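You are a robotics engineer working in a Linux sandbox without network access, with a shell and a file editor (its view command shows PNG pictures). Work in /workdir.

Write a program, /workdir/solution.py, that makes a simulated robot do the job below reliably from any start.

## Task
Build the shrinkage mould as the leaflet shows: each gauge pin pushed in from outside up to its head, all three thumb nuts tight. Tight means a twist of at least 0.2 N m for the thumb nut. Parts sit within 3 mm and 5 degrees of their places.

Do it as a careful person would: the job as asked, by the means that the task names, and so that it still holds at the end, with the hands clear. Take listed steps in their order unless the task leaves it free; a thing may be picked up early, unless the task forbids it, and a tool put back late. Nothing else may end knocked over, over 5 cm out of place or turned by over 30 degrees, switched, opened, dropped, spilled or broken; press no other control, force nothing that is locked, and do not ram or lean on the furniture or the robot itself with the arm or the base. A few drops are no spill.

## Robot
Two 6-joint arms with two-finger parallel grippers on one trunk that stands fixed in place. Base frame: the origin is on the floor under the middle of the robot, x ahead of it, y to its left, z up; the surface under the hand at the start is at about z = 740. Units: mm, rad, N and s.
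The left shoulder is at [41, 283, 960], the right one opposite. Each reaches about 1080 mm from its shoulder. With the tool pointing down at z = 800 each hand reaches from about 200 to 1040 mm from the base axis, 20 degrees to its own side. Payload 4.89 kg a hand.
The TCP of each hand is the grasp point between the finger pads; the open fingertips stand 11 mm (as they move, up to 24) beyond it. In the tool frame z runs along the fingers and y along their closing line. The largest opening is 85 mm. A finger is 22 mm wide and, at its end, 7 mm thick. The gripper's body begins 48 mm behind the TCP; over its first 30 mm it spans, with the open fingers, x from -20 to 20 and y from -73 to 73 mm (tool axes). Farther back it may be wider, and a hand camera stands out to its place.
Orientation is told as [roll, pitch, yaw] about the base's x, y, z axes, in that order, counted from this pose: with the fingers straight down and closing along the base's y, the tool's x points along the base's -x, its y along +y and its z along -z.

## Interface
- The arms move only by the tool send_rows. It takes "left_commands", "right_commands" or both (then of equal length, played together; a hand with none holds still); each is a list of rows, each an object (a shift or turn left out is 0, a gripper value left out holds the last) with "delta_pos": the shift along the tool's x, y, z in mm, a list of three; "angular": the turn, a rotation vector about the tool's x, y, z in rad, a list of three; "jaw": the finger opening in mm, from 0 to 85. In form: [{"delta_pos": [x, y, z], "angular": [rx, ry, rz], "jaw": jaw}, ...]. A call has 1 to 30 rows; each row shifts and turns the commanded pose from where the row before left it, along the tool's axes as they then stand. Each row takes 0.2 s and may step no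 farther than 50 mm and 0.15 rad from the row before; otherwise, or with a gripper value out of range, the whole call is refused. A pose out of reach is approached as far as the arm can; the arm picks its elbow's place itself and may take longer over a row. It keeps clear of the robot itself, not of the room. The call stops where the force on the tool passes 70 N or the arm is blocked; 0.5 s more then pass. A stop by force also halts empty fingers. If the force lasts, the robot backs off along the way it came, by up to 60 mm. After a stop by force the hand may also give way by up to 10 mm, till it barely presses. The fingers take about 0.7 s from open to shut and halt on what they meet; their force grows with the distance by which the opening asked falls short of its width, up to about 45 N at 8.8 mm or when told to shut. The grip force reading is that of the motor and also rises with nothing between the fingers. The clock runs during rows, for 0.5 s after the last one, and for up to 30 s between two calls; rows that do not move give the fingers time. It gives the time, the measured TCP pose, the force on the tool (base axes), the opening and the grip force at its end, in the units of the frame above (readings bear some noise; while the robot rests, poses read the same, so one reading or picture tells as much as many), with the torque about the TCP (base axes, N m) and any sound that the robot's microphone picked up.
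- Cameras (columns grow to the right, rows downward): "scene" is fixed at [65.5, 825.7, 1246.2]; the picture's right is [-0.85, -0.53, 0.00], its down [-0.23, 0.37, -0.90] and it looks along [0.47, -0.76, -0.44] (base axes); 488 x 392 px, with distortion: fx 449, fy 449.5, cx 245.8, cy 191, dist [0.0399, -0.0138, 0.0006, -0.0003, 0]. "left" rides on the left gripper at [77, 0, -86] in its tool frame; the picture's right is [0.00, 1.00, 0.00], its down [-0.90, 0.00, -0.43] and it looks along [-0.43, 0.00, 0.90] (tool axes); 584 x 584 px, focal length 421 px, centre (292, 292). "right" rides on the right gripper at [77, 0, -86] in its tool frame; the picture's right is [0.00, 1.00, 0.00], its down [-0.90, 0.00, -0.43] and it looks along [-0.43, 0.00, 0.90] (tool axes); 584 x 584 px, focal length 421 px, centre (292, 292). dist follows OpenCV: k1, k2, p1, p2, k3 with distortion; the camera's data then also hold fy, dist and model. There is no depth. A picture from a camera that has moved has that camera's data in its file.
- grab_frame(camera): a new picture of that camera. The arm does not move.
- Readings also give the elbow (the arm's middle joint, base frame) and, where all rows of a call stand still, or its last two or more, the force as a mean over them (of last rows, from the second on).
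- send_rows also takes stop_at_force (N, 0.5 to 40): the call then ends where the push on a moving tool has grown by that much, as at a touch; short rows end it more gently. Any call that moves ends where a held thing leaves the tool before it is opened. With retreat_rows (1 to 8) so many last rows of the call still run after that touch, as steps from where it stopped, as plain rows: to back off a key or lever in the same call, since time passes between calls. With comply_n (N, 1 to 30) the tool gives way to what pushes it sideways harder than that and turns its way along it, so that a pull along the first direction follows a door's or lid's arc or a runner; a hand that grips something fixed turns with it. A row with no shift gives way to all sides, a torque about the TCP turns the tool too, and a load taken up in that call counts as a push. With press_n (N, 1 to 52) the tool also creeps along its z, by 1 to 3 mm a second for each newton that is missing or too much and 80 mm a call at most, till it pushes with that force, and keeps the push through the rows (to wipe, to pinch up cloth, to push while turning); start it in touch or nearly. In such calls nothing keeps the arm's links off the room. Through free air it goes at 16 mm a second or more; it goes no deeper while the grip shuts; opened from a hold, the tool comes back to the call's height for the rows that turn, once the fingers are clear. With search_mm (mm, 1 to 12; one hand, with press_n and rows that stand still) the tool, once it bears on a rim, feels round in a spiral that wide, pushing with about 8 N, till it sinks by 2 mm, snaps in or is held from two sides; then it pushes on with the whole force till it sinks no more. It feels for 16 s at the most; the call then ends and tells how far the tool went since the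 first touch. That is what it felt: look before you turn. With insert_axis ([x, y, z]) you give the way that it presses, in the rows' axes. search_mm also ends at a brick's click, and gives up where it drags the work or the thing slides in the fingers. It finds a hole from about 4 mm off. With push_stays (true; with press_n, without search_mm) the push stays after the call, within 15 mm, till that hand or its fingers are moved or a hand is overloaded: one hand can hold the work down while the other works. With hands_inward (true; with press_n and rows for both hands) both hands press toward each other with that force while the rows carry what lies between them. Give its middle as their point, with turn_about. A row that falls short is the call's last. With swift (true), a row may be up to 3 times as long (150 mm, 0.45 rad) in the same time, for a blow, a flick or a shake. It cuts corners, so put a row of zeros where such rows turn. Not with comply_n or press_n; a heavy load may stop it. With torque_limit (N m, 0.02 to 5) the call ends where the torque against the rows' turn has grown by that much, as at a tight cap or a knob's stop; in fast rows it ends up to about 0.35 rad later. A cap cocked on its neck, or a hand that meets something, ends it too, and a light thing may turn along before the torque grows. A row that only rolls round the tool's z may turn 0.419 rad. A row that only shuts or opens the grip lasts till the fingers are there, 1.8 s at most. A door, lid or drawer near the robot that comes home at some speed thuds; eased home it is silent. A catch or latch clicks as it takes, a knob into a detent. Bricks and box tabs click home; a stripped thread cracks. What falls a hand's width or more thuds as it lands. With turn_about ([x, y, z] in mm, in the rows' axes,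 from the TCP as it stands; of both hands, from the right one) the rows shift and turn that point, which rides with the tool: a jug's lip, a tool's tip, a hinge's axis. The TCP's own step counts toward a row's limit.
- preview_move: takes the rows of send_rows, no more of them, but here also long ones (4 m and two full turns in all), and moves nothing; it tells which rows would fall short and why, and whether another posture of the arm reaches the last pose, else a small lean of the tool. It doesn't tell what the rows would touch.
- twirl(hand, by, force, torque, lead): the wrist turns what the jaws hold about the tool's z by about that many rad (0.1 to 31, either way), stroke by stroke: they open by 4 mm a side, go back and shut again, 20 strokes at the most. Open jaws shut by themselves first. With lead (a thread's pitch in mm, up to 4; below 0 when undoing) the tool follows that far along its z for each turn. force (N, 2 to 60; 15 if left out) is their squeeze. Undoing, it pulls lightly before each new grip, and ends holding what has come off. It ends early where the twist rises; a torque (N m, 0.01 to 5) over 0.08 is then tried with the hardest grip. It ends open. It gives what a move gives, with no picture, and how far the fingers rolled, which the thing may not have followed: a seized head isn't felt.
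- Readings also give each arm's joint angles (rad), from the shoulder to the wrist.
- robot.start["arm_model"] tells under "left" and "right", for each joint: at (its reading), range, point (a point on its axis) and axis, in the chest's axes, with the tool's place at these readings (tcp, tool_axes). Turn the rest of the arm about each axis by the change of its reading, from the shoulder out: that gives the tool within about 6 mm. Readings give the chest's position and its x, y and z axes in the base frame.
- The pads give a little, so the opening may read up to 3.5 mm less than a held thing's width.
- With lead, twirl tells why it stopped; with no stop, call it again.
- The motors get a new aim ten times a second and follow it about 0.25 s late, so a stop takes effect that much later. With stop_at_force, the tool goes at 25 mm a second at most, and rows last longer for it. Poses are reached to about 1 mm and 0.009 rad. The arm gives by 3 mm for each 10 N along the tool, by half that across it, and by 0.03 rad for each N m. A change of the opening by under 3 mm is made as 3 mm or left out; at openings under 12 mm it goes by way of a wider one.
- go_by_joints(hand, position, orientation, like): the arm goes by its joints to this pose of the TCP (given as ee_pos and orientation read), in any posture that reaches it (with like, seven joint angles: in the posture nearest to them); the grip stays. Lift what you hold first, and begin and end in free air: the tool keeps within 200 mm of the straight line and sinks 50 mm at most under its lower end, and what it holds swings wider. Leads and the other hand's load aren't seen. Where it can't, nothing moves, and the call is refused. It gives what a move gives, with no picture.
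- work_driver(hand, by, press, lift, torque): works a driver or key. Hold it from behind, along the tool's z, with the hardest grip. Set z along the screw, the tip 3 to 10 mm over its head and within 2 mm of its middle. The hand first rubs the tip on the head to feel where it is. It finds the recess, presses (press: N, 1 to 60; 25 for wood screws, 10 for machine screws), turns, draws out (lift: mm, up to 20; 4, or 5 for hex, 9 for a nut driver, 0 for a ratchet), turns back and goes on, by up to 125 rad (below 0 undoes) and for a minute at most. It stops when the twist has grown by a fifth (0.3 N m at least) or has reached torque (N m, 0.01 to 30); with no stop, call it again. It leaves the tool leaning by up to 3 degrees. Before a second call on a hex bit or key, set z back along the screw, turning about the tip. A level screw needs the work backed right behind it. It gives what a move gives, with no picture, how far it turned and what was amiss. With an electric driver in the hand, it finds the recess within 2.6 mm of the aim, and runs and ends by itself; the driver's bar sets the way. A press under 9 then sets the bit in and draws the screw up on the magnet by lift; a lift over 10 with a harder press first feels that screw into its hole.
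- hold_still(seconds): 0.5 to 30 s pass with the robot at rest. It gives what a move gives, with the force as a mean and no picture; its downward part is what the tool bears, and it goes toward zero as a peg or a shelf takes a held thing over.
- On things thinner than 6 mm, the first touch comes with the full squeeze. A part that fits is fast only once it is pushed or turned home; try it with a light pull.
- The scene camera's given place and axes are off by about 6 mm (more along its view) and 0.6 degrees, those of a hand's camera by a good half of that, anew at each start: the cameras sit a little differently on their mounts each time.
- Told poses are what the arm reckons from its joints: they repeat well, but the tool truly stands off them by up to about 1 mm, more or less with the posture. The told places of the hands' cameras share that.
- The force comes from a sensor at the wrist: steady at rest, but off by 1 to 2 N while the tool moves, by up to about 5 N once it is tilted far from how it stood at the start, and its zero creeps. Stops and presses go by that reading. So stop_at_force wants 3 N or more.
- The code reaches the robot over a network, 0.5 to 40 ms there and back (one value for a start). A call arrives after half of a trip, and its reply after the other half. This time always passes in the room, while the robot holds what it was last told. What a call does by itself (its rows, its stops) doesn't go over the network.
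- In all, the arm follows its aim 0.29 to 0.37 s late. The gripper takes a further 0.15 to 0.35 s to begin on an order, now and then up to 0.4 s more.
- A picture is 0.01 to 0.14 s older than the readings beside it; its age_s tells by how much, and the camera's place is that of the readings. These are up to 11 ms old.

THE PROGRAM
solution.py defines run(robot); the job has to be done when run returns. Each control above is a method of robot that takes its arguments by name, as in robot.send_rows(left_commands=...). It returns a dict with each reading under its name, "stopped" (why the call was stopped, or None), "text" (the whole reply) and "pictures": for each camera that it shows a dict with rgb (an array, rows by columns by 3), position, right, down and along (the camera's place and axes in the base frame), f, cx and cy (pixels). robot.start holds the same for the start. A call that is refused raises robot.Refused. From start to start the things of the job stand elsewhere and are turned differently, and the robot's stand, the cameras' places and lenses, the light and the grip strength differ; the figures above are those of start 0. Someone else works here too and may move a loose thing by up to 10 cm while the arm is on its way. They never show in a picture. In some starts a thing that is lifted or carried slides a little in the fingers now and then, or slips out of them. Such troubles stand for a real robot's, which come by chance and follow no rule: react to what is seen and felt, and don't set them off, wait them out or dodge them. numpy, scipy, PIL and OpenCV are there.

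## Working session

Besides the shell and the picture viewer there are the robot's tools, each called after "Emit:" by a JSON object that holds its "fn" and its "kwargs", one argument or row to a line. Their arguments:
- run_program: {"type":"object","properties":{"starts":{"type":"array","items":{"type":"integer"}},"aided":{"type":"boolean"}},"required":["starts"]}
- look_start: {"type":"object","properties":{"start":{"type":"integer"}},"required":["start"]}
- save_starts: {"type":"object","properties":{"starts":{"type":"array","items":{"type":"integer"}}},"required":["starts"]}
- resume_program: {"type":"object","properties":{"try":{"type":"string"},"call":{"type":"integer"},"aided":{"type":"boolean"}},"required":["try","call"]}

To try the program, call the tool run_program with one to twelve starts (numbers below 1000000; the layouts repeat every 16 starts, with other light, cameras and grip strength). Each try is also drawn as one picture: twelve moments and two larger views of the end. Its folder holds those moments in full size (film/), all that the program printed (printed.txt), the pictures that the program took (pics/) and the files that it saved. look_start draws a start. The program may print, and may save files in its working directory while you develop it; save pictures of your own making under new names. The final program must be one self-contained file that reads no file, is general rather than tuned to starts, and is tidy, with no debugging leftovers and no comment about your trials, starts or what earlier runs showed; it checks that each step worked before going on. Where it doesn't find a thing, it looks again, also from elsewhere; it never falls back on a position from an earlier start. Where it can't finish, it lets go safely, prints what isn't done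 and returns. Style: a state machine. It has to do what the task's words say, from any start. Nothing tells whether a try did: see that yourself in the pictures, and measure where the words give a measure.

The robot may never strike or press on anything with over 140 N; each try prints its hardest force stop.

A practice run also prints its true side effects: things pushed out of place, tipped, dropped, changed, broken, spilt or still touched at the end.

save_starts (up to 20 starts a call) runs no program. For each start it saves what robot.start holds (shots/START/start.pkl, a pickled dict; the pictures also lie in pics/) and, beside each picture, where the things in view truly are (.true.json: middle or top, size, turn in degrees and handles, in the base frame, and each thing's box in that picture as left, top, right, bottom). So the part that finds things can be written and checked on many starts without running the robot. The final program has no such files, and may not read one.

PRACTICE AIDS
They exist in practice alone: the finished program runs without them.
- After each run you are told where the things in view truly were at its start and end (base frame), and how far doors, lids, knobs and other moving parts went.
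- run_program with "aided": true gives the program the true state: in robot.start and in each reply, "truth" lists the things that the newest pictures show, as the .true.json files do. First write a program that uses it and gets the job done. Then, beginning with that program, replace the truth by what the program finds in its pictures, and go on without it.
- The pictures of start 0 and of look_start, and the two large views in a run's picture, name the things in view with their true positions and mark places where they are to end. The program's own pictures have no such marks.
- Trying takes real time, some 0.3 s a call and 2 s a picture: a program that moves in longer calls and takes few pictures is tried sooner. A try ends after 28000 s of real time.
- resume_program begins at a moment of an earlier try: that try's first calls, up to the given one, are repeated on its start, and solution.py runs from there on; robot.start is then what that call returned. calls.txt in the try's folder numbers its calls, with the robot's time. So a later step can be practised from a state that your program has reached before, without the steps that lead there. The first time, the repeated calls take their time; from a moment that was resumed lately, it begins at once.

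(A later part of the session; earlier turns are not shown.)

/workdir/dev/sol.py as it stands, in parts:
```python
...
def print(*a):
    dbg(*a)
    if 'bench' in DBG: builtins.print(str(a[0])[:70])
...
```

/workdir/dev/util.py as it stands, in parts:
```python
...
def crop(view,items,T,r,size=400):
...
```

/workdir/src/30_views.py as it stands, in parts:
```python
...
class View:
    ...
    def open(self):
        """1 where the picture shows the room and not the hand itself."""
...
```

Emit:
{"fn": "run_program", "kwargs": {
  "starts": [68,69,70,71,72,73,74,75,76,77]
}}

```text
start 68: the program ran to its end; ended at 1835 s after 816 calls; force stops 0; side effects: none; picture: runs/016_start68/film.png
truly, at the start (base frame, mm): mould base middle [718.0, 42.0, 778.0], turned 179.0 degrees; mould wall middle [832.0, -111.0, 760.0], turned -177.0 degrees; mould wall middle [770.0, -240.0, 768.0], turned -90.0 degrees; mould wall middle [816.0, -240.0, 768.0], turned -90.0 degrees; mould wall middle [935.0, -263.0, 765.0], turned 19.0 degrees; end block middle [667.0, -372.0, 760.0], turned 150.0 degrees; gauge pin middle [761.0, 547.0, 748.0], turned 92.0 degrees; end block middle [946.0, 15.0, 760.0], turned 131.0 degrees; gauge pin middle [548.0, 124.0, 748.0], turned 173.0 degrees; end block middle [671.0, -266.0, 760.0], turned -134.0 degrees; gauge pin middle [654.0, 283.0, 748.0], turned 140.0 degrees; end block middle [560.0, 15.0, 760.0], turned -89.0 degrees; gauge pin middle [556.0, -135.0, 756.0], turned 27.0 degrees; end block middle [545.0, -402.0, 760.0], turned -81.0 degrees; gauge pin middle [692.0, -436.0, 748.0], turned -94.0 degrees; end block middle [819.0, -426.0, 760.0], turned -68.0 degrees
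truly, at the end (base frame, mm): mould base middle [718.0, 42.0, 778.0], turned 179.0 degrees; mould wall middle [718.0, 17.0, 776.0], turned 179.0 degrees; mould wall middle [718.0, 67.0, 776.0], turned 179.0 degrees; mould wall middle [719.0, 117.0, 776.0], turned 179.0 degrees; mould wall middle [717.0, -33.0, 776.0], turned -1.0 degrees; end block middle [630.0, 43.0, 776.0], turned -1.0 degrees; end block middle [808.0, 91.0, 776.0], turned 179.0 degrees; gauge pin middle [629.0, 93.0, 776.0], turned 179.0 degrees; end block middle [807.0, -9.0, 776.0], turned -1.0 degrees; gauge pin middle [628.0, 43.0, 776.0], turned 180.0 degrees; end block middle [629.0, -7.0, 776.0], turned 179.0 degrees; gauge pin middle [809.0, 41.0, 776.0], turned 0.0 degrees; end block middle [630.0, 93.0, 776.0], turned 179.0 degrees; gauge pin middle [808.0, -9.0, 776.0], turned 0.0 degrees; end block middle [807.0, 41.0, 776.0], turned 0.0 degrees; gauge pin middle [628.0, -7.0, 776.0], turned 179.0 degrees
pick: the fingers did not shut on the pin
The mould is built.

start 69: the program ran to its end; ended at 1917 s after 829 calls; force stops 0; side effects: none; picture: runs/016_start69/film.png
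truly, at the start (base frame, mm): mould base middle [492.0, 17.0, 778.0], turned -88.0 degrees; mould wall middle [480.0, -246.0, 768.0], turned -96.0 degrees; mould wall middle [742.0, -344.0, 760.0], turned -94.0 degrees; mould wall middle [572.0, -256.0, 768.0], turned -96.0 degrees; mould wall middle [678.0, -151.0, 760.0], turned -85.0 degrees; end block middle [714.0, 44.0, 760.0], turned -5.0 degrees; gauge pin middle [616.0, 433.0, 748.0], turned 95.0 degrees; end block middle [731.0, -207.0, 760.0], turned -81.0 degrees; gauge pin middle [481.0, 400.0, 748.0], turned 85.0 degrees; end block middle [445.0, -435.0, 760.0], turned -54.0 degrees; gauge pin middle [423.0, 459.0, 748.0], turned -141.0 degrees; end block middle [504.0, -571.0, 760.0], turned 55.0 degrees; gauge pin middle [413.0, -176.0, 748.0], turned -46.0 degrees; end block middle [647.0, -490.0, 760.0], turned 120.0 degrees; gauge pin middle [323.0, -65.0, 748.0], turned 56.0 degrees; end block middle [519.0, -480.0, 760.0], turned -161.0 degrees
truly, at the end (base frame, mm): mould base middle [492.0, 17.0, 778.0], turned -88.0 degrees; mould wall middle [467.0, 15.0, 776.0], turned 92.0 degrees; mould wall middle [567.0, 19.0, 776.0], turned -88.0 degrees; mould wall middle [417.0, 14.0, 776.0], turned 92.0 degrees; mould wall middle [517.0, 18.0, 776.0], turned 92.0 degrees; end block middle [538.0, 107.0, 776.0], turned -88.0 degrees; end block middle [546.0, -70.0, 776.0], turned -88.0 degrees; gauge pin middle [489.0, 107.0, 776.0], turned 92.0 degrees; end block middle [439.0, 103.0, 776.0], turned -88.0 degrees; gauge pin middle [438.0, 105.0, 776.0], turned 92.0 degrees; end block middle [489.0, 105.0, 776.0], turned -88.0 degrees; gauge pin middle [496.0, -73.0, 776.0], turned -88.0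 degrees; end block middle [496.0, -72.0, 776.0], turned 92.0 degrees; gauge pin middle [446.0, -75.0, 776.0], turned -88.0 degrees; end block middle [446.0, -74.0, 776.0], turned -88.0 degrees; gauge pin middle [546.0, -72.0, 776.0], turned -87.0 degrees
carry: the block slipped out of the fingers
carry: the pin slipped out of the fingers
The mould is built.

start 70: the program ran to its end; ended at 1790 s after 788 calls; force stops 0; side effects: none; picture: runs/016_start70/film.png
truly, at the start (base frame, mm): mould base middle [575.0, 0.0, 778.0], turned -90.0 degrees; mould wall middle [545.0, -269.0, 760.0], turned 88.0 degrees; mould wall middle [774.0, -289.0, 760.0], turned 101.0 degrees; mould wall middle [666.0, -290.0, 768.0], turned -90.0 degrees; mould wall middle [712.0, -290.0, 768.0], turned -90.0 degrees; end block middle [510.0, -328.0, 760.0], turned -3.0 degrees; gauge pin middle [419.0, 140.0, 748.0], turned -109.0 degrees; end block middle [749.0, -7.0, 760.0], turned -160.0 degrees; gauge pin middle [551.0, 453.0, 748.0], turned 67.0 degrees; end block middle [578.0, -430.0, 760.0], turned 82.0 degrees; gauge pin middle [377.0, 122.0, 748.0], turned -93.0 degrees; end block middle [500.0, -452.0, 760.0], turned 98.0 degrees; gauge pin middle [641.0, -147.0, 748.0], turned -158.0 degrees; end block middle [731.0, -457.0, 760.0], turned 109.0 degrees; gauge pin middle [499.0, -398.0, 748.0], turned -64.0 degrees; end block middle [451.0, -501.0, 760.0], turned 112.0 degrees
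truly, at the end (base frame, mm): mould base middle [575.0, 0.0, 778.0], turned -90.0 degrees; mould wall middle [501.0, 0.0, 776.0], turned -90.0 degrees; mould wall middle [550.0, 0.0, 776.0], turned -90.0 degrees; mould wall middle [650.0, 0.0, 776.0], turned -90.0 degrees; mould wall middle [600.0, 0.0, 776.0], turned 90.0 degrees; end block middle [525.0, -88.0, 776.0], turned -90.0 degrees; gauge pin middle [525.0, 90.0, 776.0], turned 90.0 degrees; end block middle [625.0, -89.0, 776.0], turned 90.0 degrees; gauge pin middle [626.0, 90.0, 776.0], turned 90.0 degrees; end block middle [575.0, -89.0, 776.0], turned 90.0 degrees; gauge pin middle [576.0, 90.0, 776.0], turned 90.0 degrees; end block middle [525.0, 89.0, 776.0], turned 90.0 degrees; gauge pin middle [575.0, -90.0, 776.0], turned -90.0 degrees; end block middle [625.0, 89.0, 776.0], turned 90.0 degrees; gauge pin middle [525.0, -90.0, 776.0], turned -90.0 degrees; end block middle [576.0, 89.0, 776.0], turned 90.0 degrees
pick: the fingers did not shut on the pin
carry: the pin has slid in the fingers
The mould is built.

start 71: the program ran to its end; ended at 1736 s after 767 calls; force stops 0; side effects: none; picture: runs/016_start71/film.png
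truly, at the start (base frame, mm): mould base middle [580.0, -9.0, 778.0], turned -1.0 degrees; mould wall middle [595.0, -319.0, 760.0], turned 92.0 degrees; mould wall middle [692.0, -373.0, 768.0], turned 91.0 degrees; mould wall middle [716.0, -290.0, 768.0], turned -90.0 degrees; mould wall middle [881.0, -346.0, 760.0], turned 42.0 degrees; end block middle [739.0, -80.0, 760.0], turned 88.0 degrees; gauge pin middle [465.0, 333.0, 756.0], turned 5.0 degrees; end block middle [806.0, -14.0, 760.0], turned -128.0 degrees; gauge pin middle [708.0, 437.0, 748.0], turned -26.0 degrees; end block middle [458.0, -507.0, 760.0], turned -96.0 degrees; gauge pin middle [790.0, 64.0, 748.0], turned -86.0 degrees; end block middle [526.0, -522.0, 760.0], turned -83.0 degrees; gauge pin middle [535.0, -342.0, 748.0], turned 52.0 degrees; end block middle [561.0, -236.0, 760.0], turned 179.0 degrees; gauge pin middle [670.0, -514.0, 748.0], turned 119.0 degrees; end block middle [537.0, -422.0, 760.0], turned 113.0 degrees
truly, at the end (base frame, mm): mould base middle [580.0, -9.0, 778.0], turned -1.0 degrees; mould wall middle [579.0, -84.0, 776.0], turned -1.0 degrees; mould wall middle [581.0, 66.0, 776.0], turned -1.0 degrees; mould wall middle [580.0, 16.0, 776.0], turned 179.0 degrees; mould wall middle [580.0, -34.0, 776.0], turned -1.0 degrees; end block middle [668.0, -60.0, 776.0], turned -1.0 degrees; gauge pin middle [490.0, 42.0, 776.0], turned 180.0 degrees; end block middle [668.0, -10.0, 776.0], turned 179.0 degrees; gauge pin middle [670.0, -10.0, 776.0], turned 1.0 degrees; gauge pin middle [671.0, 40.0, 776.0], turned -1.0 degrees; end block middle [492.0, 42.0, 776.0], turned -1.0 degrees; gauge pin middle [489.0, -58.0, 776.0], turned 179.0 degrees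; end block middle [490.0, -58.0, 776.0], turned 179.0 degrees; gauge pin middle [669.0, -61.0, 776.0], turned -1.0 degrees; end block middle [491.0, -8.0, 776.0], turned 179.0 degrees; gauge pin middle [490.0, -8.0, 776.0], turned 179.0 degrees
carry: the block slipped out of the fingers
carry: the block slipped out of the fingers
The mould is built.

start 72: the program ran to its end; ended at 1824 s after 770 calls; force stops 0; side effects: none; picture: runs/016_start72/film.png
truly, at the start (base frame, mm): mould base middle [563.0, 64.0, 778.0], turned -89.0 degrees; mould wall middle [574.0, -240.0, 768.0], turned -90.0 degrees; mould wall middle [620.0, -240.0, 768.0], turned -90.0 degrees; mould wall middle [666.0, -240.0, 768.0], turned -90.0 degrees; mould wall middle [776.0, -107.0, 760.0], turned -102.0 degrees; end block middle [497.0, -182.0, 760.0], turned 126.0 degrees; gauge pin middle [415.0, 556.0, 748.0], turned -69.0 degrees; end block middle [394.0, 1.0, 760.0], turned -148.0 degrees; gauge pin middle [463.0, 367.0, 748.0], turned -102.0 degrees; end block middle [501.0, -271.0, 760.0], turned -162.0 degrees; gauge pin middle [396.0, 94.0, 748.0], turned -45.0 degrees; end block middle [518.0, -330.0, 760.0], turned 81.0 degrees; gauge pin middle [444.0, -94.0, 750.0], turned 74.0 degrees; end block middle [524.0, -443.0, 760.0], turned 93.0 degrees; gauge pin middle [583.0, -100.0, 748.0], turned 68.0 degrees; end block middle [509.0, -388.0, 760.0], turned 148.0 degrees
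truly, at the end (base frame, mm): mould base middle [563.0, 64.0, 778.0], turned -89.0 degrees; mould wall middle [639.0, 64.0, 776.0], turned 90.0 degrees; mould wall middle [489.0, 63.0, 776.0], turned 91.0 degrees; mould wall middle [539.0, 64.0, 776.0], turned 91.0 degrees; mould wall middle [589.0, 64.0, 776.0], turned 91.0 degrees; end block middle [565.0, -25.0, 776.0], turned 91.0 degrees; gauge pin middle [563.0, 154.0, 776.0], turned 91.0 degrees; end block middle [514.0, -26.0, 776.0], turned -89.0 degrees; gauge pin middle [513.0, 153.0, 776.0], turned 91.0 degrees; end block middle [615.0, -25.0, 776.0], turned -90.0 degrees; gauge pin middle [514.0, -28.0, 776.0], turned -89.0 degrees; end block middle [513.0, 152.0, 776.0], turned -89.0 degrees; gauge pin middle [564.0, -27.0, 776.0], turned -89.0 degrees; end block middle [613.0, 153.0, 776.0], turned 91.0 degrees; gauge pin middle [614.0, -27.0, 776.0], turned -89.0 degrees; end block middle [562.0, 152.0, 776.0], turned 91.0 degrees
seat: the wall does not go down
carry: the pin slipped out of the fingers
The mould is built.

start 73: the program ran to its end; ended at 1753 s after 760 calls; force stops 0; side effects: none; picture: runs/016_start73/film.png
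truly, at the start (base frame, mm): mould base middle [719.0, 46.0, 778.0], turned 95.0 degrees; mould wall middle [609.0, -305.0, 768.0], turned -91.0 degrees; mould wall middle [654.0, -306.0, 768.0], turned -91.0 degrees; mould wall middle [748.0, -248.0, 768.0], turned 89.0 degrees; mould wall middle [813.0, -318.0, 760.0], turned 102.0 degrees; end block middle [559.0, -452.0, 760.0], turned 172.0 degrees; gauge pin middle [479.0, 121.0, 748.0], turned 4.0 degrees; end block middle [509.0, -133.0, 760.0], turned -37.0 degrees; gauge pin middle [438.0, 301.0, 750.0], turned 142.0 degrees; end block middle [517.0, -563.0, 760.0], turned -18.0 degrees; gauge pin middle [438.0, 160.0, 748.0], turned -7.0 degrees; end block middle [524.0, -53.0, 760.0], turned 158.0 degrees; gauge pin middle [506.0, 56.0, 748.0], turned 57.0 degrees; end block middle [593.0, -510.0, 760.0], turned -101.0 degrees; gauge pin middle [676.0, -130.0, 748.0], turned 39.0 degrees; end block middle [733.0, -481.0, 760.0], turned 149.0 degrees
truly, at the end (base frame, mm): mould base middle [719.0, 46.0, 778.0], turned 95.0 degrees; mould wall middle [744.0, 48.0, 776.0], turned -85.0 degrees; mould wall middle [794.0, 53.0, 776.0], turned -85.0 degrees; mould wall middle [695.0, 44.0, 776.0], turned 95.0 degrees; mould wall middle [645.0, 39.0, 776.0], turned 95.0 degrees; end block middle [712.0, 134.0, 776.0], turned 95.0 degrees; gauge pin middle [662.0, 131.0, 776.0], turned 95.0 degrees; end block middle [678.0, -47.0, 776.0], turned -85.0 degrees; gauge pin middle [762.0, 140.0, 776.0], turned 95.0 degrees; end block middle [762.0, 139.0, 776.0], turned -85.0 degrees; gauge pin middle [712.0, 136.0, 776.0], turned 94.0 degrees; end block middle [728.0, -42.0, 776.0], turned 95.0 degrees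; gauge pin middle [728.0, -44.0, 776.0], turned -85.0 degrees; end block middle [662.0, 130.0, 776.0], turned -85.0 degrees; gauge pin middle [678.0, -49.0, 776.0], turned -85.0 degrees; end block middle [778.0, -38.0, 776.0], turned 95.0 degrees
carry: the pin slipped out of the fingers
The mould is built.

start 74: the program ran to its end; ended at 1823 s after 792 calls; force stops 0; side effects: none; picture: runs/016_start74/film.png
truly, at the start (base frame, mm): mould base middle [638.0, -79.0, 778.0], turned -3.0 degrees; mould wall middle [641.0, -354.0, 768.0], turned 87.0 degrees; mould wall middle [670.0, -390.0, 768.0], turned -90.0 degrees; mould wall middle [725.0, -361.0, 768.0], turned -98.0 degrees; mould wall middle [877.0, -434.0, 760.0], turned -74.0 degrees; end block middle [556.0, -250.0, 760.0], turned 33.0 degrees; gauge pin middle [427.0, 132.0, 748.0], turned 88.0 degrees; end block middle [793.0, -147.0, 760.0], turned 17.0 degrees; gauge pin middle [664.0, 336.0, 748.0], turned -112.0 degrees; end block middle [451.0, -80.0, 760.0], turned 115.0 degrees; gauge pin middle [525.0, 410.0, 748.0], turned 17.0 degrees; end block middle [556.0, -512.0, 760.0], turned -62.0 degrees; gauge pin middle [488.0, -303.0, 756.0], turned 150.0 degrees; end block middle [711.0, -579.0, 760.0], turned -129.0 degrees; gauge pin middle [554.0, -420.0, 748.0], turned 170.0 degrees; end block middle [489.0, -552.0, 760.0], turned 96.0 degrees
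truly, at the end (base frame, mm): mould base middle [638.0, -79.0, 778.0], turned -3.0 degrees; mould wall middle [641.0, -5.0, 776.0], turned -3.0 degrees; mould wall middle [639.0, -55.0, 776.0], turned -3.0 degrees; mould wall middle [637.0, -105.0, 776.0], turned 177.0 degrees; mould wall middle [634.0, -154.0, 776.0], turned 177.0 degrees; end block middle [547.0, -126.0, 776.0], turned -3.0 degrees; gauge pin middle [728.0, -84.0, 776.0], turned -3.0 degrees; end block middle [726.0, -84.0, 776.0], turned -3.0 degrees; gauge pin middle [550.0, -25.0, 776.0], turned 177.0 degrees; end block middle [549.0, -76.0, 776.0], turned 177.0 degrees; end block middle [724.0, -134.0, 776.0], turned -3.0 degrees; gauge pin middle [548.0, -75.0, 776.0], turned 177.0 degrees; end block middle [729.0, -34.0, 776.0], turned 177.0 degrees; gauge pin middle [546.0, -125.0, 776.0], turned 177.0 degrees; end block middle [552.0, -26.0, 776.0], turned 177.0 degrees; gauge pin middle [725.0, -134.0, 776.0], turned -3.0 degrees
carry: the block has slid in the fingers
The mould is built.

start 75: the program ran to its end; ended at 1755 s after 781 calls; force stops 0; side effects: none; picture: runs/016_start75/film.png
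truly, at the start (base frame, mm): mould base middle [592.0, 67.0, 778.0], turned 87.0 degrees; mould wall middle [624.0, -240.0, 768.0], turned -90.0 degrees; mould wall middle [670.0, -240.0, 768.0], turned -90.0 degrees; mould wall middle [716.0, -240.0, 768.0], turned -90.0 degrees; mould wall middle [820.0, -77.0, 760.0], turned -94.0 degrees; end block middle [536.0, -180.0, 760.0], turned -66.0 degrees; gauge pin middle [435.0, 164.0, 748.0], turned 93.0 degrees; end block middle [534.0, -116.0, 760.0], turned -142.0 degrees; gauge pin middle [450.0, 255.0, 756.0], turned 61.0 degrees; end block middle [556.0, -379.0, 760.0], turned 135.0 degrees; gauge pin middle [424.0, 467.0, 748.0], turned 51.0 degrees; end block middle [457.0, -465.0, 760.0], turned 170.0 degrees; gauge pin middle [559.0, -253.0, 748.0], turned -11.0 degrees; end block middle [640.0, -423.0, 760.0], turned 135.0 degrees; gauge pin middle [433.0, -53.0, 748.0], turned 81.0 degrees; end block middle [691.0, -412.0, 760.0], turned -160.0 degrees
truly, at the end (base frame, mm): mould base middle [592.0, 67.0, 778.0], turned 87.0 degrees; mould wall middle [667.0, 64.0, 776.0], turned -93.0 degrees; mould wall middle [617.0, 66.0, 776.0], turned -93.0 degrees; mould wall middle [568.0, 68.0, 776.0], turned -93.0 degrees; mould wall middle [517.0, 71.0, 776.0], turned -92.0 degrees; end block middle [539.0, -19.0, 776.0], turned -93.0 degrees; gauge pin middle [597.0, 157.0, 776.0], turned 87.0 degrees; end block middle [588.0, -21.0, 776.0], turned 88.0 degrees; gauge pin middle [547.0, 159.0, 776.0], turned 88.0 degrees; end block middle [638.0, -24.0, 776.0], turned 87.0 degrees; gauge pin middle [647.0, 155.0, 776.0], turned 88.0 degrees; end block middle [547.0, 158.0, 776.0], turned -93.0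 degrees; gauge pin middle [588.0, -24.0, 776.0], turned -92.0 degrees; end block middle [646.0, 153.0, 776.0], turned -93.0 degrees; gauge pin middle [638.0, -26.0, 776.0], turned -93.0 degrees; end block middle [596.0, 156.0, 776.0], turned -93.0 degrees
carry: the block slipped out of the fingers
carry: the nut has slid in the fingers
The mould is built.

start 76: the program ran to its end; ended at 1851 s after 800 calls; force stops 0; side effects: none; picture: runs/016_start76/film.png
truly, at the start (base frame, mm): mould base middle [725.0, -50.0, 778.0], turned -90.0 degrees; mould wall middle [683.0, -461.0, 745.0], turned -89.0 degrees; mould wall middle [721.0, -195.0, 760.0], turned -178.0 degrees; mould wall middle [938.0, -334.0, 760.0], turned 85.0 degrees; mould wall middle [862.0, -340.0, 768.0], turned -90.0 degrees; end block middle [549.0, -31.0, 760.0], turned -101.0 degrees; gauge pin middle [761.0, 470.0, 748.0], turned 82.0 degrees; end block middle [626.0, -565.0, 760.0], turned 101.0 degrees; gauge pin middle [743.0, 374.0, 748.0], turned -102.0 degrees; end block middle [842.0, -493.0, 760.0], turned 44.0 degrees; gauge pin middle [533.0, 127.0, 756.0], turned 81.0 degrees; end block middle [631.0, -391.0, 760.0], turned -68.0 degrees; gauge pin middle [562.0, -150.0, 748.0], turned -92.0 degrees; end block middle [548.0, -577.0, 760.0], turned -70.0 degrees; gauge pin middle [613.0, -330.0, 748.0], turned 115.0 degrees; end block middle [551.0, -527.0, 760.0], turned -128.0 degrees
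truly, at the end (base frame, mm): mould base middle [725.0, -50.0, 778.0], turned -90.0 degrees; mould wall middle [801.0, -51.0, 776.0], turned -90.0 degrees; mould wall middle [650.0, -50.0, 776.0], turned 90.0 degrees; mould wall middle [700.0, -50.0, 776.0], turned -90.0 degrees; mould wall middle [751.0, -50.0, 776.0], turned 90.0 degrees; end block middle [676.0, 38.0, 776.0], turned -90.0 degrees; gauge pin middle [776.0, 40.0, 776.0], turned 90.0 degrees; end block middle [726.0, -139.0, 776.0], turned 90.0 degrees; gauge pin middle [726.0, 40.0, 776.0], turned 90.0 degrees; end block middle [775.0, -139.0, 776.0], turned 90.0 degrees; gauge pin middle [675.0, 40.0, 776.0], turned 90.0 degrees; end block middle [776.0, 38.0, 776.0], turned -90.0 degrees; gauge pin middle [776.0, -141.0, 776.0], turned -90.0 degrees; end block middle [725.0, 38.0, 776.0], turned -90.0 degrees; gauge pin middle [726.0, -141.0, 776.0], turned -90.0 degrees; filling frame middle [726.0, -51.0, 810.0], turned -90.0 degrees
pick: the fingers did not shut on the pin
carry: the nut slipped out of the fingers
The mould is built.

start 77: the program ran to its end; ended at 1711 s after 718 calls; force stops 0; side effects: none; picture: runs/016_start77/film.png
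truly, at the start (base frame, mm): mould base middle [675.0, -100.0, 778.0], turned -90.0 degrees; mould wall middle [674.0, -390.0, 768.0], turned -90.0 degrees; mould wall middle [903.0, -420.0, 760.0], turned -60.0 degrees; mould wall middle [766.0, -390.0, 768.0], turned -90.0 degrees; mould wall middle [812.0, -390.0, 768.0], turned -90.0 degrees; end block middle [757.0, -248.0, 760.0], turned -73.0 degrees; gauge pin middle [592.0, 49.0, 748.0], turned -8.0 degrees; end block middle [547.0, -527.0, 760.0], turned -55.0 degrees; gauge pin middle [629.0, 408.0, 748.0], turned 18.0 degrees; end block middle [723.0, -525.0, 760.0], turned -99.0 degrees; gauge pin middle [521.0, 40.0, 748.0], turned 177.0 degrees; end block middle [612.0, -460.0, 760.0], turned -64.0 degrees; gauge pin middle [471.0, -183.0, 748.0], turned -54.0 degrees; end block middle [599.0, -594.0, 760.0], turned -42.0 degrees; gauge pin middle [546.0, -364.0, 756.0], turned -116.0 degrees; end block middle [741.0, -588.0, 760.0], turned -61.0 degrees
truly, at the end (base frame, mm): mould base middle [675.0, -100.0, 778.0], turned -90.0 degrees; mould wall middle [700.0, -100.0, 776.0], turned 90.0 degrees; mould wall middle [650.0, -100.0, 776.0], turned 90.0 degrees; mould wall middle [600.0, -100.0, 776.0], turned 90.0 degrees; mould wall middle [750.0, -100.0, 776.0], turned -90.0 degrees; end block middle [725.0, -189.0, 776.0], turned -90.0 degrees; gauge pin middle [725.0, -10.0, 776.0], turned 90.0 degrees; end block middle [626.0, -11.0, 776.0], turned -90.0 degrees; gauge pin middle [675.0, -10.0, 776.0], turned 90.0 degrees; end block middle [675.0, -189.0, 776.0], turned -90.0 degrees; gauge pin middle [626.0, -9.0, 776.0], turned 90.0 degrees; end block middle [625.0, -189.0, 776.0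], turned -90.0 degrees; gauge pin middle [675.0, -191.0, 776.0], turned -90.0 degrees; end block middle [675.0, -12.0, 776.0], turned -90.0 degrees; end block middle [725.0, -11.0, 776.0], turned -90.0 degrees; gauge pin middle [625.0, -191.0, 776.0], turned -91.0 degrees
carry: the nut has slid in the fingers
The mould is built.
```

```bash
cd /workdir && ls runs/016_start68 | grep -v '^d[0-9]' ; ls runs/016_start68/film; python3 -c "
from PIL import Image
im=Image.open('runs/016_start68/film.png'); print(im.size)"; for s in 68 69 70 71 72 73 74 75 76 77; do echo == $s; grep -c "tight after" runs/016_start$s/log.txt; grep "CRASH" runs/016_start$s/log.txt; grep -B3 "tight after" runs/016_start$s/log.txt | grep stroke | awk '{print $3,$4,$(NF-3),$(NF-2),$(NF-1),$NF}' | tr '\n' ';'; echo; done
```

```text
calls.txt
film
film.png
log.txt
pics
printed.txt
solution.py
state_0114.pkl
state_0179.pkl
state_0215.pkl
state_0243.pkl
state_0275.pkl
state_0305.pkl
state_0342.pkl
state_0380.pkl
state_0424.pkl
state_0467.pkl
state_0498.pkl
state_0527.pkl
state_0560.pkl
state_0600.pkl
state_0640.pkl
state_0681.pkl
state_0725.pkl
state_0770.pkl
state_0813.pkl
state_0864.pkl
state_0896.pkl
state_0931.pkl
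state_1139.pkl
state_1178.pkl
state_1432.pkl
state_1474.pkl
state_1674.pkl
state_1712.pkl
state_1736.pkl
state_1751.pkl
state_1767.pkl
state_1784.pkl
00_0s.png
01_41s.png
02_106s.png
03_188s.png
04_302s.png
05_421s.png
06_647s.png
07_893s.png
08_1109s.png
09_1300s.png
10_1602s.png
11_1835s.png
(1280, 1000)
== 68
3
0.10 True 0.01 0.03 -0.12 17.0;0.32 True 0.01 0.02 -0.01 35.5;0.10 True 0.02 -0.01 -0.07 16.9;0.27 True 0.02 -0.08 0.01 35.8;0.10 True 0.02 0.04 -0.12 18.0;0.32 True 0.02 0.01 -0.12 35.3;
== 69
3
0.10 True -0.01 0.01 -0.12 23.3;0.32 True 0.00 -0.02 -0.15 27.6;0.10 True 0.00 0.00 -0.17 24.0;0.27 True 0.00 -0.04 -0.10 27.5;0.10 True -0.01 -0.10 -0.16 23.5;0.27 True -0.01 -0.05 -0.09 28.2;
== 70
3
0.10 True -0.02 -0.03 -0.14 31.0;0.32 True -0.01 -0.01 -0.27 41.2;0.10 True -0.02 -0.03 -0.17 34.2;0.32 True -0.02 -0.01 -0.10 40.5;0.10 True 0.00 0.02 -0.11 30.6;0.32 True 0.00 -0.01 0.05 40.9;
== 71
3
0.10 True 0.00 0.02 -0.12 19.8;0.32 True 0.00 0.01 -0.12 26.0;0.10 True 0.01 0.02 -0.15 19.6;0.32 True 0.00 -0.01 -0.07 25.7;0.10 True -0.01 -0.01 -0.16 19.0;0.32 True -0.01 -0.04 -0.03 26.0;
== 72
3
0.10 True 0.06 0.07 -0.10 17.2;0.32 True 0.02 0.03 0.00 30.8;0.10 True 0.05 0.03 -0.06 16.7;0.32 True 0.04 0.04 -0.04 31.1;0.10 True 0.03 0.06 -0.10 18.3;0.32 True 0.01 0.02 -0.11 30.4;
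== 73
3
0.10 True 0.03 0.02 -0.10 20.8;0.32 True 0.03 0.04 -0.01 20.7;0.10 True 0.04 0.06 -0.19 20.6;0.27 True 0.04 0.06 0.00 20.8;0.10 True 0.05 0.06 -0.02 20.8;0.32 True 0.05 0.08 -0.01 20.6;
== 74
3
0.10 True -0.03 -0.01 -0.16 25.2;0.32 True -0.03 -0.05 -0.16 34.0;0.10 True 0.00 0.00 -0.15 26.0;0.32 True 0.00 0.02 -0.13 33.4;0.10 True 0.01 0.02 -0.13 26.0;0.32 True 0.01 -0.01 -0.17 33.9;
== 75
3
0.10 True -0.01 -0.01 -0.13 28.5;0.32 True -0.01 0.02 -0.08 42.9;0.10 True -0.01 0.03 -0.15 27.4;0.32 True -0.01 0.00 -0.21 42.6;0.10 True -0.02 0.00 -0.11 26.0;0.32 True -0.02 -0.02 -0.10 43.0;
== 76
3
0.10 True -0.03 0.00 -0.14 24.1;0.32 True -0.03 -0.04 -0.09 31.8;0.10 True -0.03 -0.02 -0.13 30.1;0.32 True -0.03 -0.01 -0.05 31.4;0.10 True -0.04 -0.03 -0.09 30.3;0.32 True -0.04 -0.04 -0.08 32.0;
== 77
3
0.10 True 0.02 0.05 -0.12 19.8;0.32 True 0.01 0.00 -0.02 34.8;0.10 True 0.01 0.03 -0.03 20.4;0.32 True 0.01 0.00 0.02 35.3;0.10 True 0.00 0.00 -0.13 20.0;0.32 True 0.01 0.02 -0.01 34.9;
```

View /workdir/runs/016_start76/film.png

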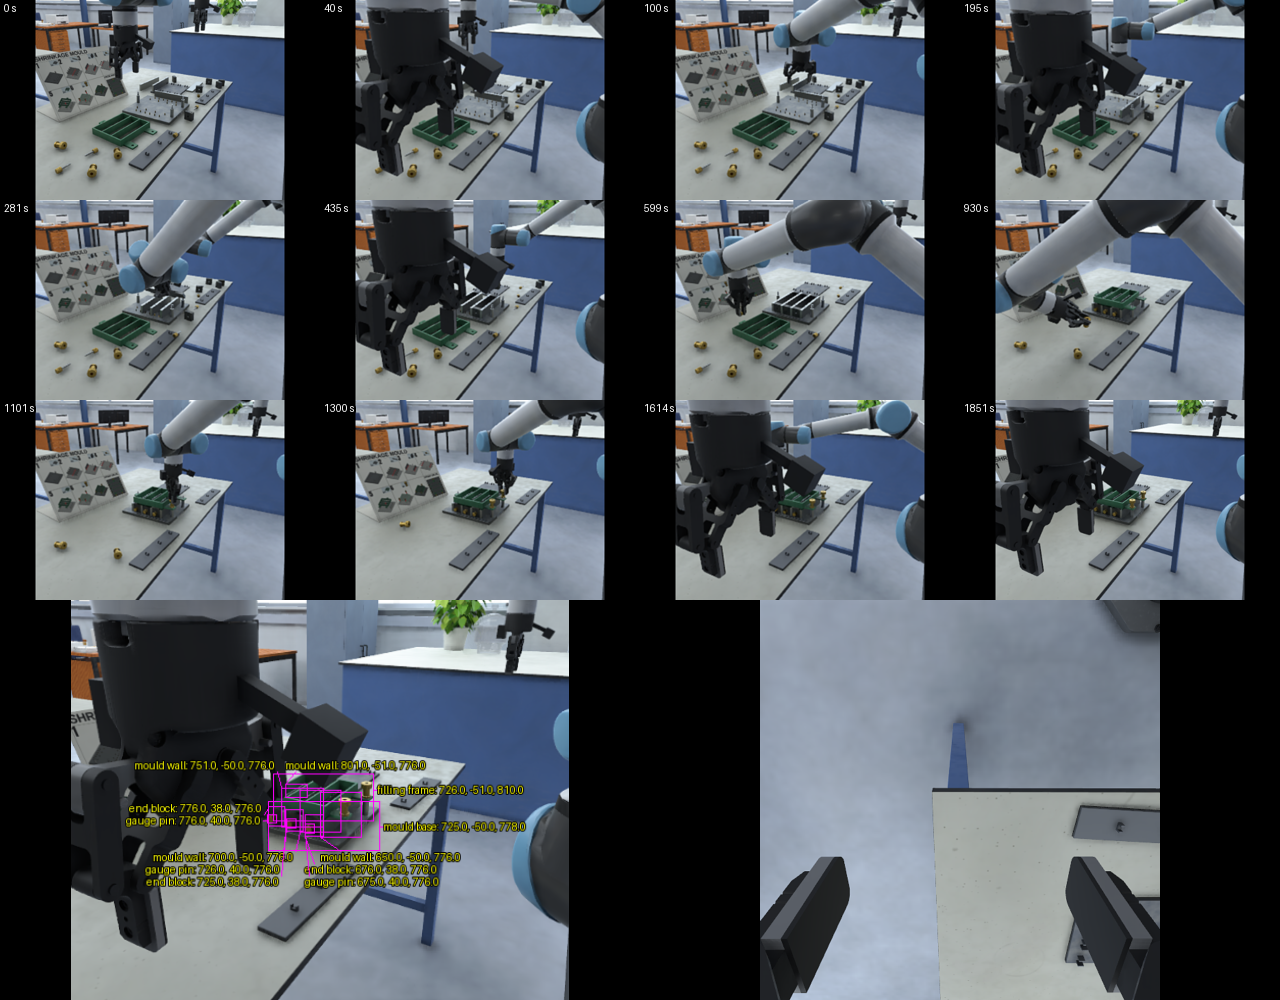

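```bash
cd /workdir && ls runs/016_start68/pics | tail -12; ls runs/016_start68/pics | wc -l; cat > dev/ends.py <<'E'
import sys,glob,os
from PIL import Image, ImageDraw
dirs=sorted(glob.glob(f'/workdir/runs/{sys.argv[1]}_start*'),key=lambda d:int(d.split('start')[-1]))
W=320
sheet=Image.new('RGB',(W*4,(len(dirs)+1)//2*260))
for i,d in enumerate(dirs):
    ps=sorted(glob.glob(d+'/pics/*.png')+glob.glob(d+'/pics/*.jpg'),key=lambda p:int(os.path.basename(p).split('_')[0]))
    for j,p in enumerate((ps[-8],ps[-4])):
        im=Image.open(p).convert('RGB').crop((72,40,512,398)).resize((W,260),Image.LANCZOS)
        ImageDraw.Draw(im).text((4,4),d.split('_')[-1]+' '+os.path.basename(p),fill=(255,255,0))
        sheet.paste(im,((i%2*2+j)*W,i//2*260))
sheet.save('/workdir/view/ends.png')
E
python3 dev/ends.py 016
```

```text
864_left.json
864_left.png
866_left.json
866_left.png
868_left.json
868_left.png
870_left.json
870_left.png
872_left.json
872_left.png
874_left.json
874_left.png
362
```

View /workdir/view/ends.png

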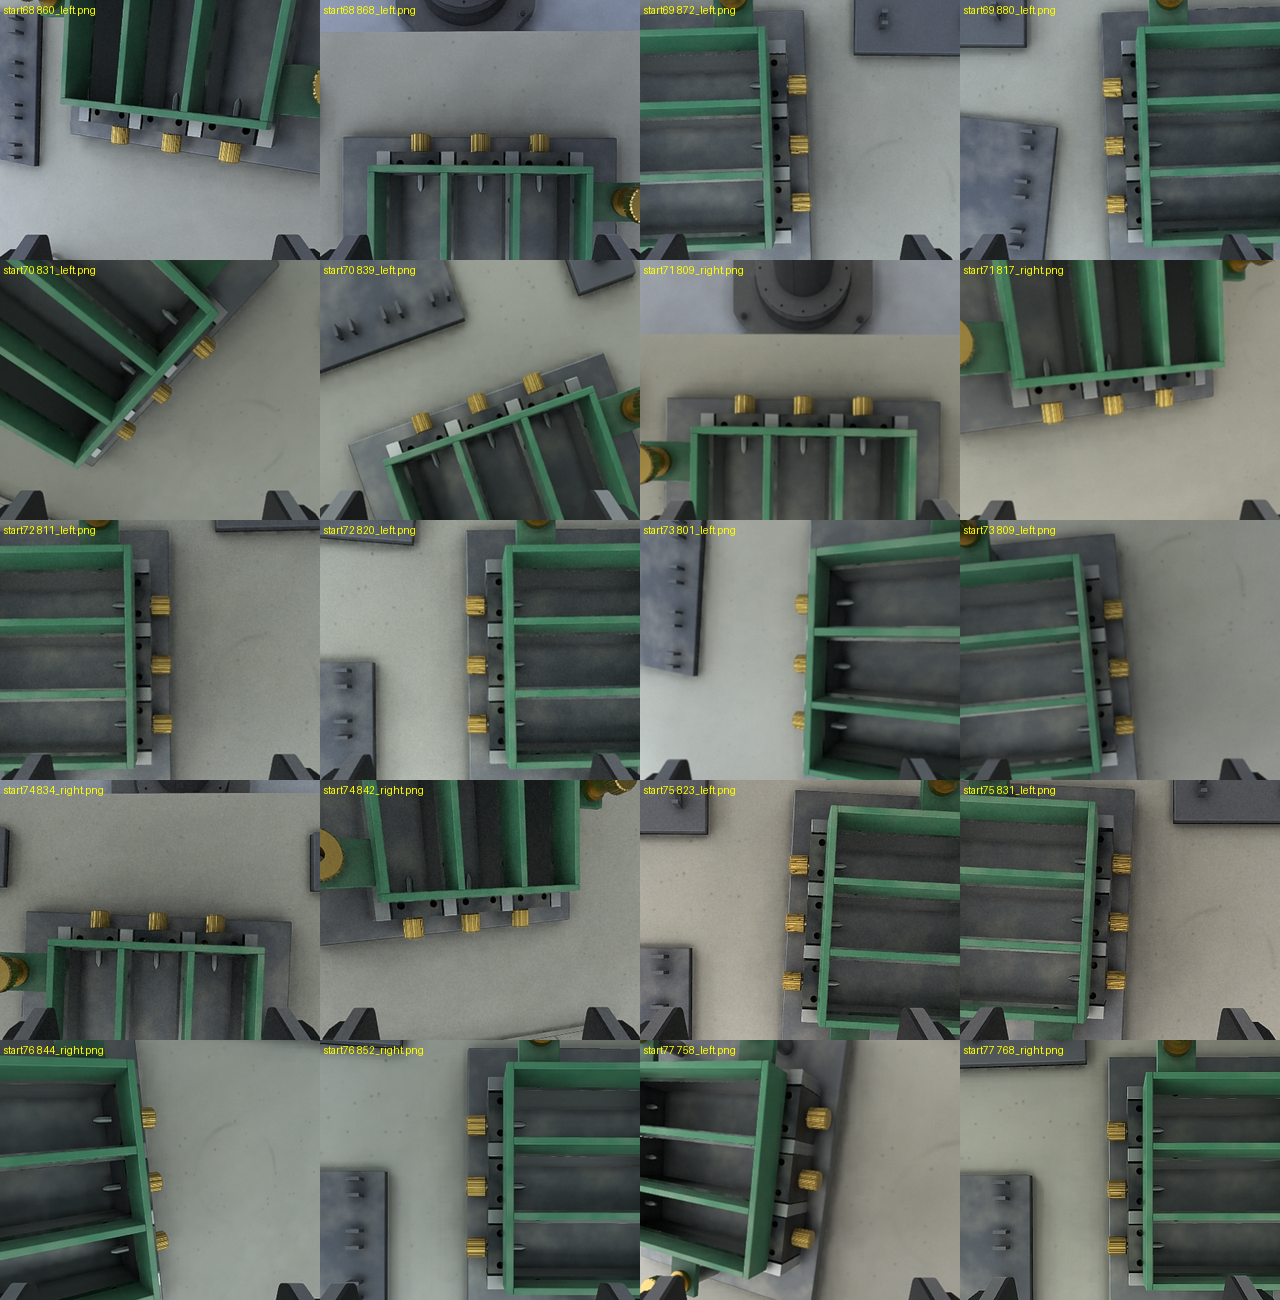

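```bash
cd /workdir && grep -B22 -A22 "TROUBLE" runs/016_start72/log.txt | grep -v '^   \(wall\|block\|base\|nut\|tray\|rack\|leaflet\|frame\|pin\) ' | head -48 | cut -c1-230; for s in 68 70 76; do echo == $s; grep -B9 -A14 -m1 "TROUBLE" runs/016_start$s/log.txt | grep -v '^   \(wall\|block\|base\|nut\|tray\|rack\|leaflet\|frame\|pin\) '| cut -c1-200; done
```

```text
[inspect]
   -> d004_inspect.jpg
   seen 0.91 [ 0.31  0.56 -1.1 ] yaw -0.07 rise -0.1 z 27.4
   MOVE right wall at [ 574. -239.  767.] -> ('wall', 1) cost 0.5 grip 0.0 open 26 held [ 0.   0.  17.5] lean 0/0 cpu 52
[pick]
   width 10.0 [-3.2  0.5  0.6] [-0.14 -0.1  -0.26]
[carry]
   in hand 0.64 [-2.67 -0.22 -2.5 ] [ -0.09 -16.91   0.11]
   -> d005_carry.jpg
   mould 0.66 [-0.37 -0.72 -0.02] -0.35
[seat]
   call {'stop_at_force': 8} stopped in row 10 (right hand): the force on the tool changed by as much as was asked; the commanded pose now lies on the row's line, as far along as the tool got [-1.5 -0.2 -4.5] 10.0
   rest [  0.19  -0.11 -33.98] [-1.5 -0.2 -4.5]
   in hand 0.71 [-1.26 -0.04  8.82] [-0.   -7.44 -0.03]
   -> d006_carry.jpg
   rest [  0.44  -1.37 -25.38] [-1.5 -0.2 -4.5]
   call {'press_n': 15, 'search_mm': 3} stopped in row 6 (right hand): it sank and bears again, or is held from two sides; the commanded pose is now the measured one [-1.2 -0.8  2.6] 10.0
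   rest [  0.64   2.53 -13.36] [-1.2 -0.8  2.6]
   in hand 0.72 [ 0.11 -0.03  0.01] [-0.    0.51 -0.02]
   -> d007_carry.jpg
   rest [  0.56   2.43 -12.99] [-1.2 -0.8  2.6]
seat: the wall does not go down
TROUBLE right [537.86  58.05 812.92] 10.0 239.5
[recover]
   MOVE right wall at [538.  61. 862.] -> [760. 155. 760.] cost 1.7 grip 0.0 open 26 held [-3.9 -0.3 23.8] lean 17/24 cpu 67
[carry]
   in hand 0.68 [-1.53  0.11 13.7 ] [0.   7.61 0.11]
   -> d008_carry.jpg
[put_down]
   rest [0.31 0.48 0.92] [-0.9 -1.4 -2.1]
[search]
   -> d009_search.jpg
[choose]
   state at clock 283.8
   MOVE right wall at [ 666. -239.  768.] -> ('wall', 1) cost 1.7 grip 0.0 open 26 held [ 0.   0.  17.5] lean 0/0 cpu 76
[inspect]
   -> d010_inspect.jpg
   seen 0.79 [ 0.67  0.23 -0.59] yaw -0.28 rise -0.3 z 27.5
   MOVE right wall at [ 666. -239.  767.] -> ('wall', 1) cost 0.5 grip 0.0 open 26 held [ 0.   0.  17.5] lean 0/0 cpu 77
[pick]
   width 10.0 [-2.   0.2  0.7] [-0.05 -0.18  0.2 ]
[carry]
   in hand 0.75 [-0.34 -0.31 -0.4 ] [-0.11 -0.52  0.12]
   -> d011_carry.jpg
   mould 0.67 [ 0.03 -0.01 -0.02] -0.09
--
   -> d040_carry.jpg
[push_home]
== 68
   state at clock 560.2
   MOVE left pin at [641. 294. 748.] -> ('pin', 4) cost 3.5 grip 0.0 open 29 held [-6.5  0.  19.3] lean 0/0 cpu 54
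[inspect]
   -> d038_inspect.jpg
   seen 0.83 [0.61 0.07 0.53] yaw 2.71 rise -2.0 z 8.0
   MOVE left pin at [642. 294. 748.] -> ('pin', 4) cost 2.5 grip 0.0 open 29 held [-6.5  0.  19.3] lean 0/0 cpu 55
[pick]
   width 0.0 [ 0.   0.2 -0.5] [-0.12 -0.28  0.07]
pick: the fingers did not shut on the pin
TROUBLE left [636.82 297.65 766.84] 28.9 582.0
[recover]
[search]
   found pin 0.68 [640.08 389.53 747.61] [0.03 0.   1.  ] yaw -26 []
   -> d039_search.jpg
[choose]
   state at clock 600.4
   MOVE left pin at [640. 390. 748.] -> ('pin', 4) cost 3.6 grip 0.0 open 29 held [-6.5  0.  19.3] lean 0/0 cpu 59
[inspect]
   -> d040_inspect.jpg
   seen 0.64 [ 0.64  0.02 -0.37] yaw 1.05 rise -0.6 z 7.1
   MOVE left pin at [641. 390. 748.] -> ('pin', 4) cost 3.0 grip 0.0 open 29 held [-6.5  0.  19.3] lean 0/0 cpu 59
[pick]
   width 15.7 [ 0.3  0.3 -0.2] [-0.12 -0.25  0.23]
   taken -0.6 0.40
== 70
   state at clock 619.3
   MOVE left pin at [556. 468. 748.] -> ('pin', 2) cost 4.1 grip 0.0 open 29 held [ 6.5  0.  19.3] lean 0/0 cpu 65
[inspect]
   -> d041_inspect.jpg
   seen 0.52 [ 0.48 -0.27  1.02] yaw -0.63 rise 0.7 z 8.5
   MOVE left pin at [556. 468. 748.] -> ('pin', 2) cost 3.3 grip 0.0 open 29 held [ 6.5  0.  19.3] lean 0/0 cpu 69
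[pick]
   width 0.0 [-0.2  1.   0.6] [-0.08 -0.12  0.26]
pick: the fingers did not shut on the pin
TROUBLE left [558.82 473.64 767.03] 28.8 644.9
[recover]
[search]
   found pin 0.67 [628.99 515.92 747.81] [0.04 0.   1.  ] yaw -105 []
   -> d042_search.jpg
[choose]
   state at clock 663.5
   MOVE left pin at [629. 516. 748.] -> ('pin', 2) cost 3.9 grip 0.0 open 29 held [ 6.5  0.  19.3] lean 0/0 cpu 72
[inspect]
   -> d043_inspect.jpg
   seen 0.53 [-0.14  0.6  -0.34] yaw 0.82 rise 1.2 z 7.2
   MOVE left pin at [629. 517. 748.] -> ('pin', 2) cost 3.5 grip 0.0 open 29 held [ 6.5  0.  19.3] lean 0/0 cpu 76
[pick]
   width 15.4 [-0.3 -0.2  0.3] [0.6  0.14 0.21]
   taken 0.2 0.39
== 76
   state at clock 616.3
   MOVE left pin at [762. 487. 748.] -> ('pin', 2) cost 4.3 grip 0.0 open 29 held [-6.5  0.  19.3] lean 0/0 cpu 97
[inspect]
   -> d043_inspect.jpg
   seen 0.71 [ 1.16 -0.44  0.44] yaw 1.39 rise 0.3 z 7.9
   MOVE left pin at [764. 486. 748.] -> ('pin', 2) cost 3.6 grip 0.0 open 29 held [-6.5  0.  19.3] lean 0/0 cpu 98
[pick]
   width 0.0 [ 0.   0.  -0.3] [ 0.22 -0.2  -0.33]
pick: the fingers did not shut on the pin
TROUBLE left [764.7  492.72 766.44] 28.8 631.2
[recover]
[search]
   found pin 0.67 [773.5  554.65 748.42] [0.02 0.   1.  ] yaw -101 []
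   -> d044_search.jpg
[choose]
   state at clock 650.6
   MOVE left pin at [773. 555. 748.] -> ('pin', 2) cost 4.4 grip 0.0 open 29 held [ 6.5  0.  19.3] lean 0/0 cpu 101
[inspect]
   -> d045_inspect.jpg
   seen 0.58 [ 1.04 -0.32 -1.44] yaw -0.75 rise 1.2 z 6.1
   MOVE left pin at [775. 554. 748.] -> ('pin', 2) cost 3.9 grip 0.0 open 29 held [ 6.5  0.  19.3] lean 0/0 cpu 104
[pick]
   width 15.6 [-0.2  0.5  0.1] [-0.35 -0.3   0.16]
   taken 0.3 0.39
```

```bash
cd /workdir && python3 -c "
from PIL import Image
fs=['runs/016_start72/d%03d_carry.jpg'%i for i in (5,6,7,8)]
ims=[Image.open(f) for f in fs]; print([i.size for i in ims])
s=Image.new('RGB',(1168,1168))
for k,i in enumerate(ims): s.paste(i.resize((584,584)),(k%2*584,k//2*584))
s.save('view/a.png')"
```

```text
[(876, 876), (876, 876), (876, 876), (876, 876)]
```

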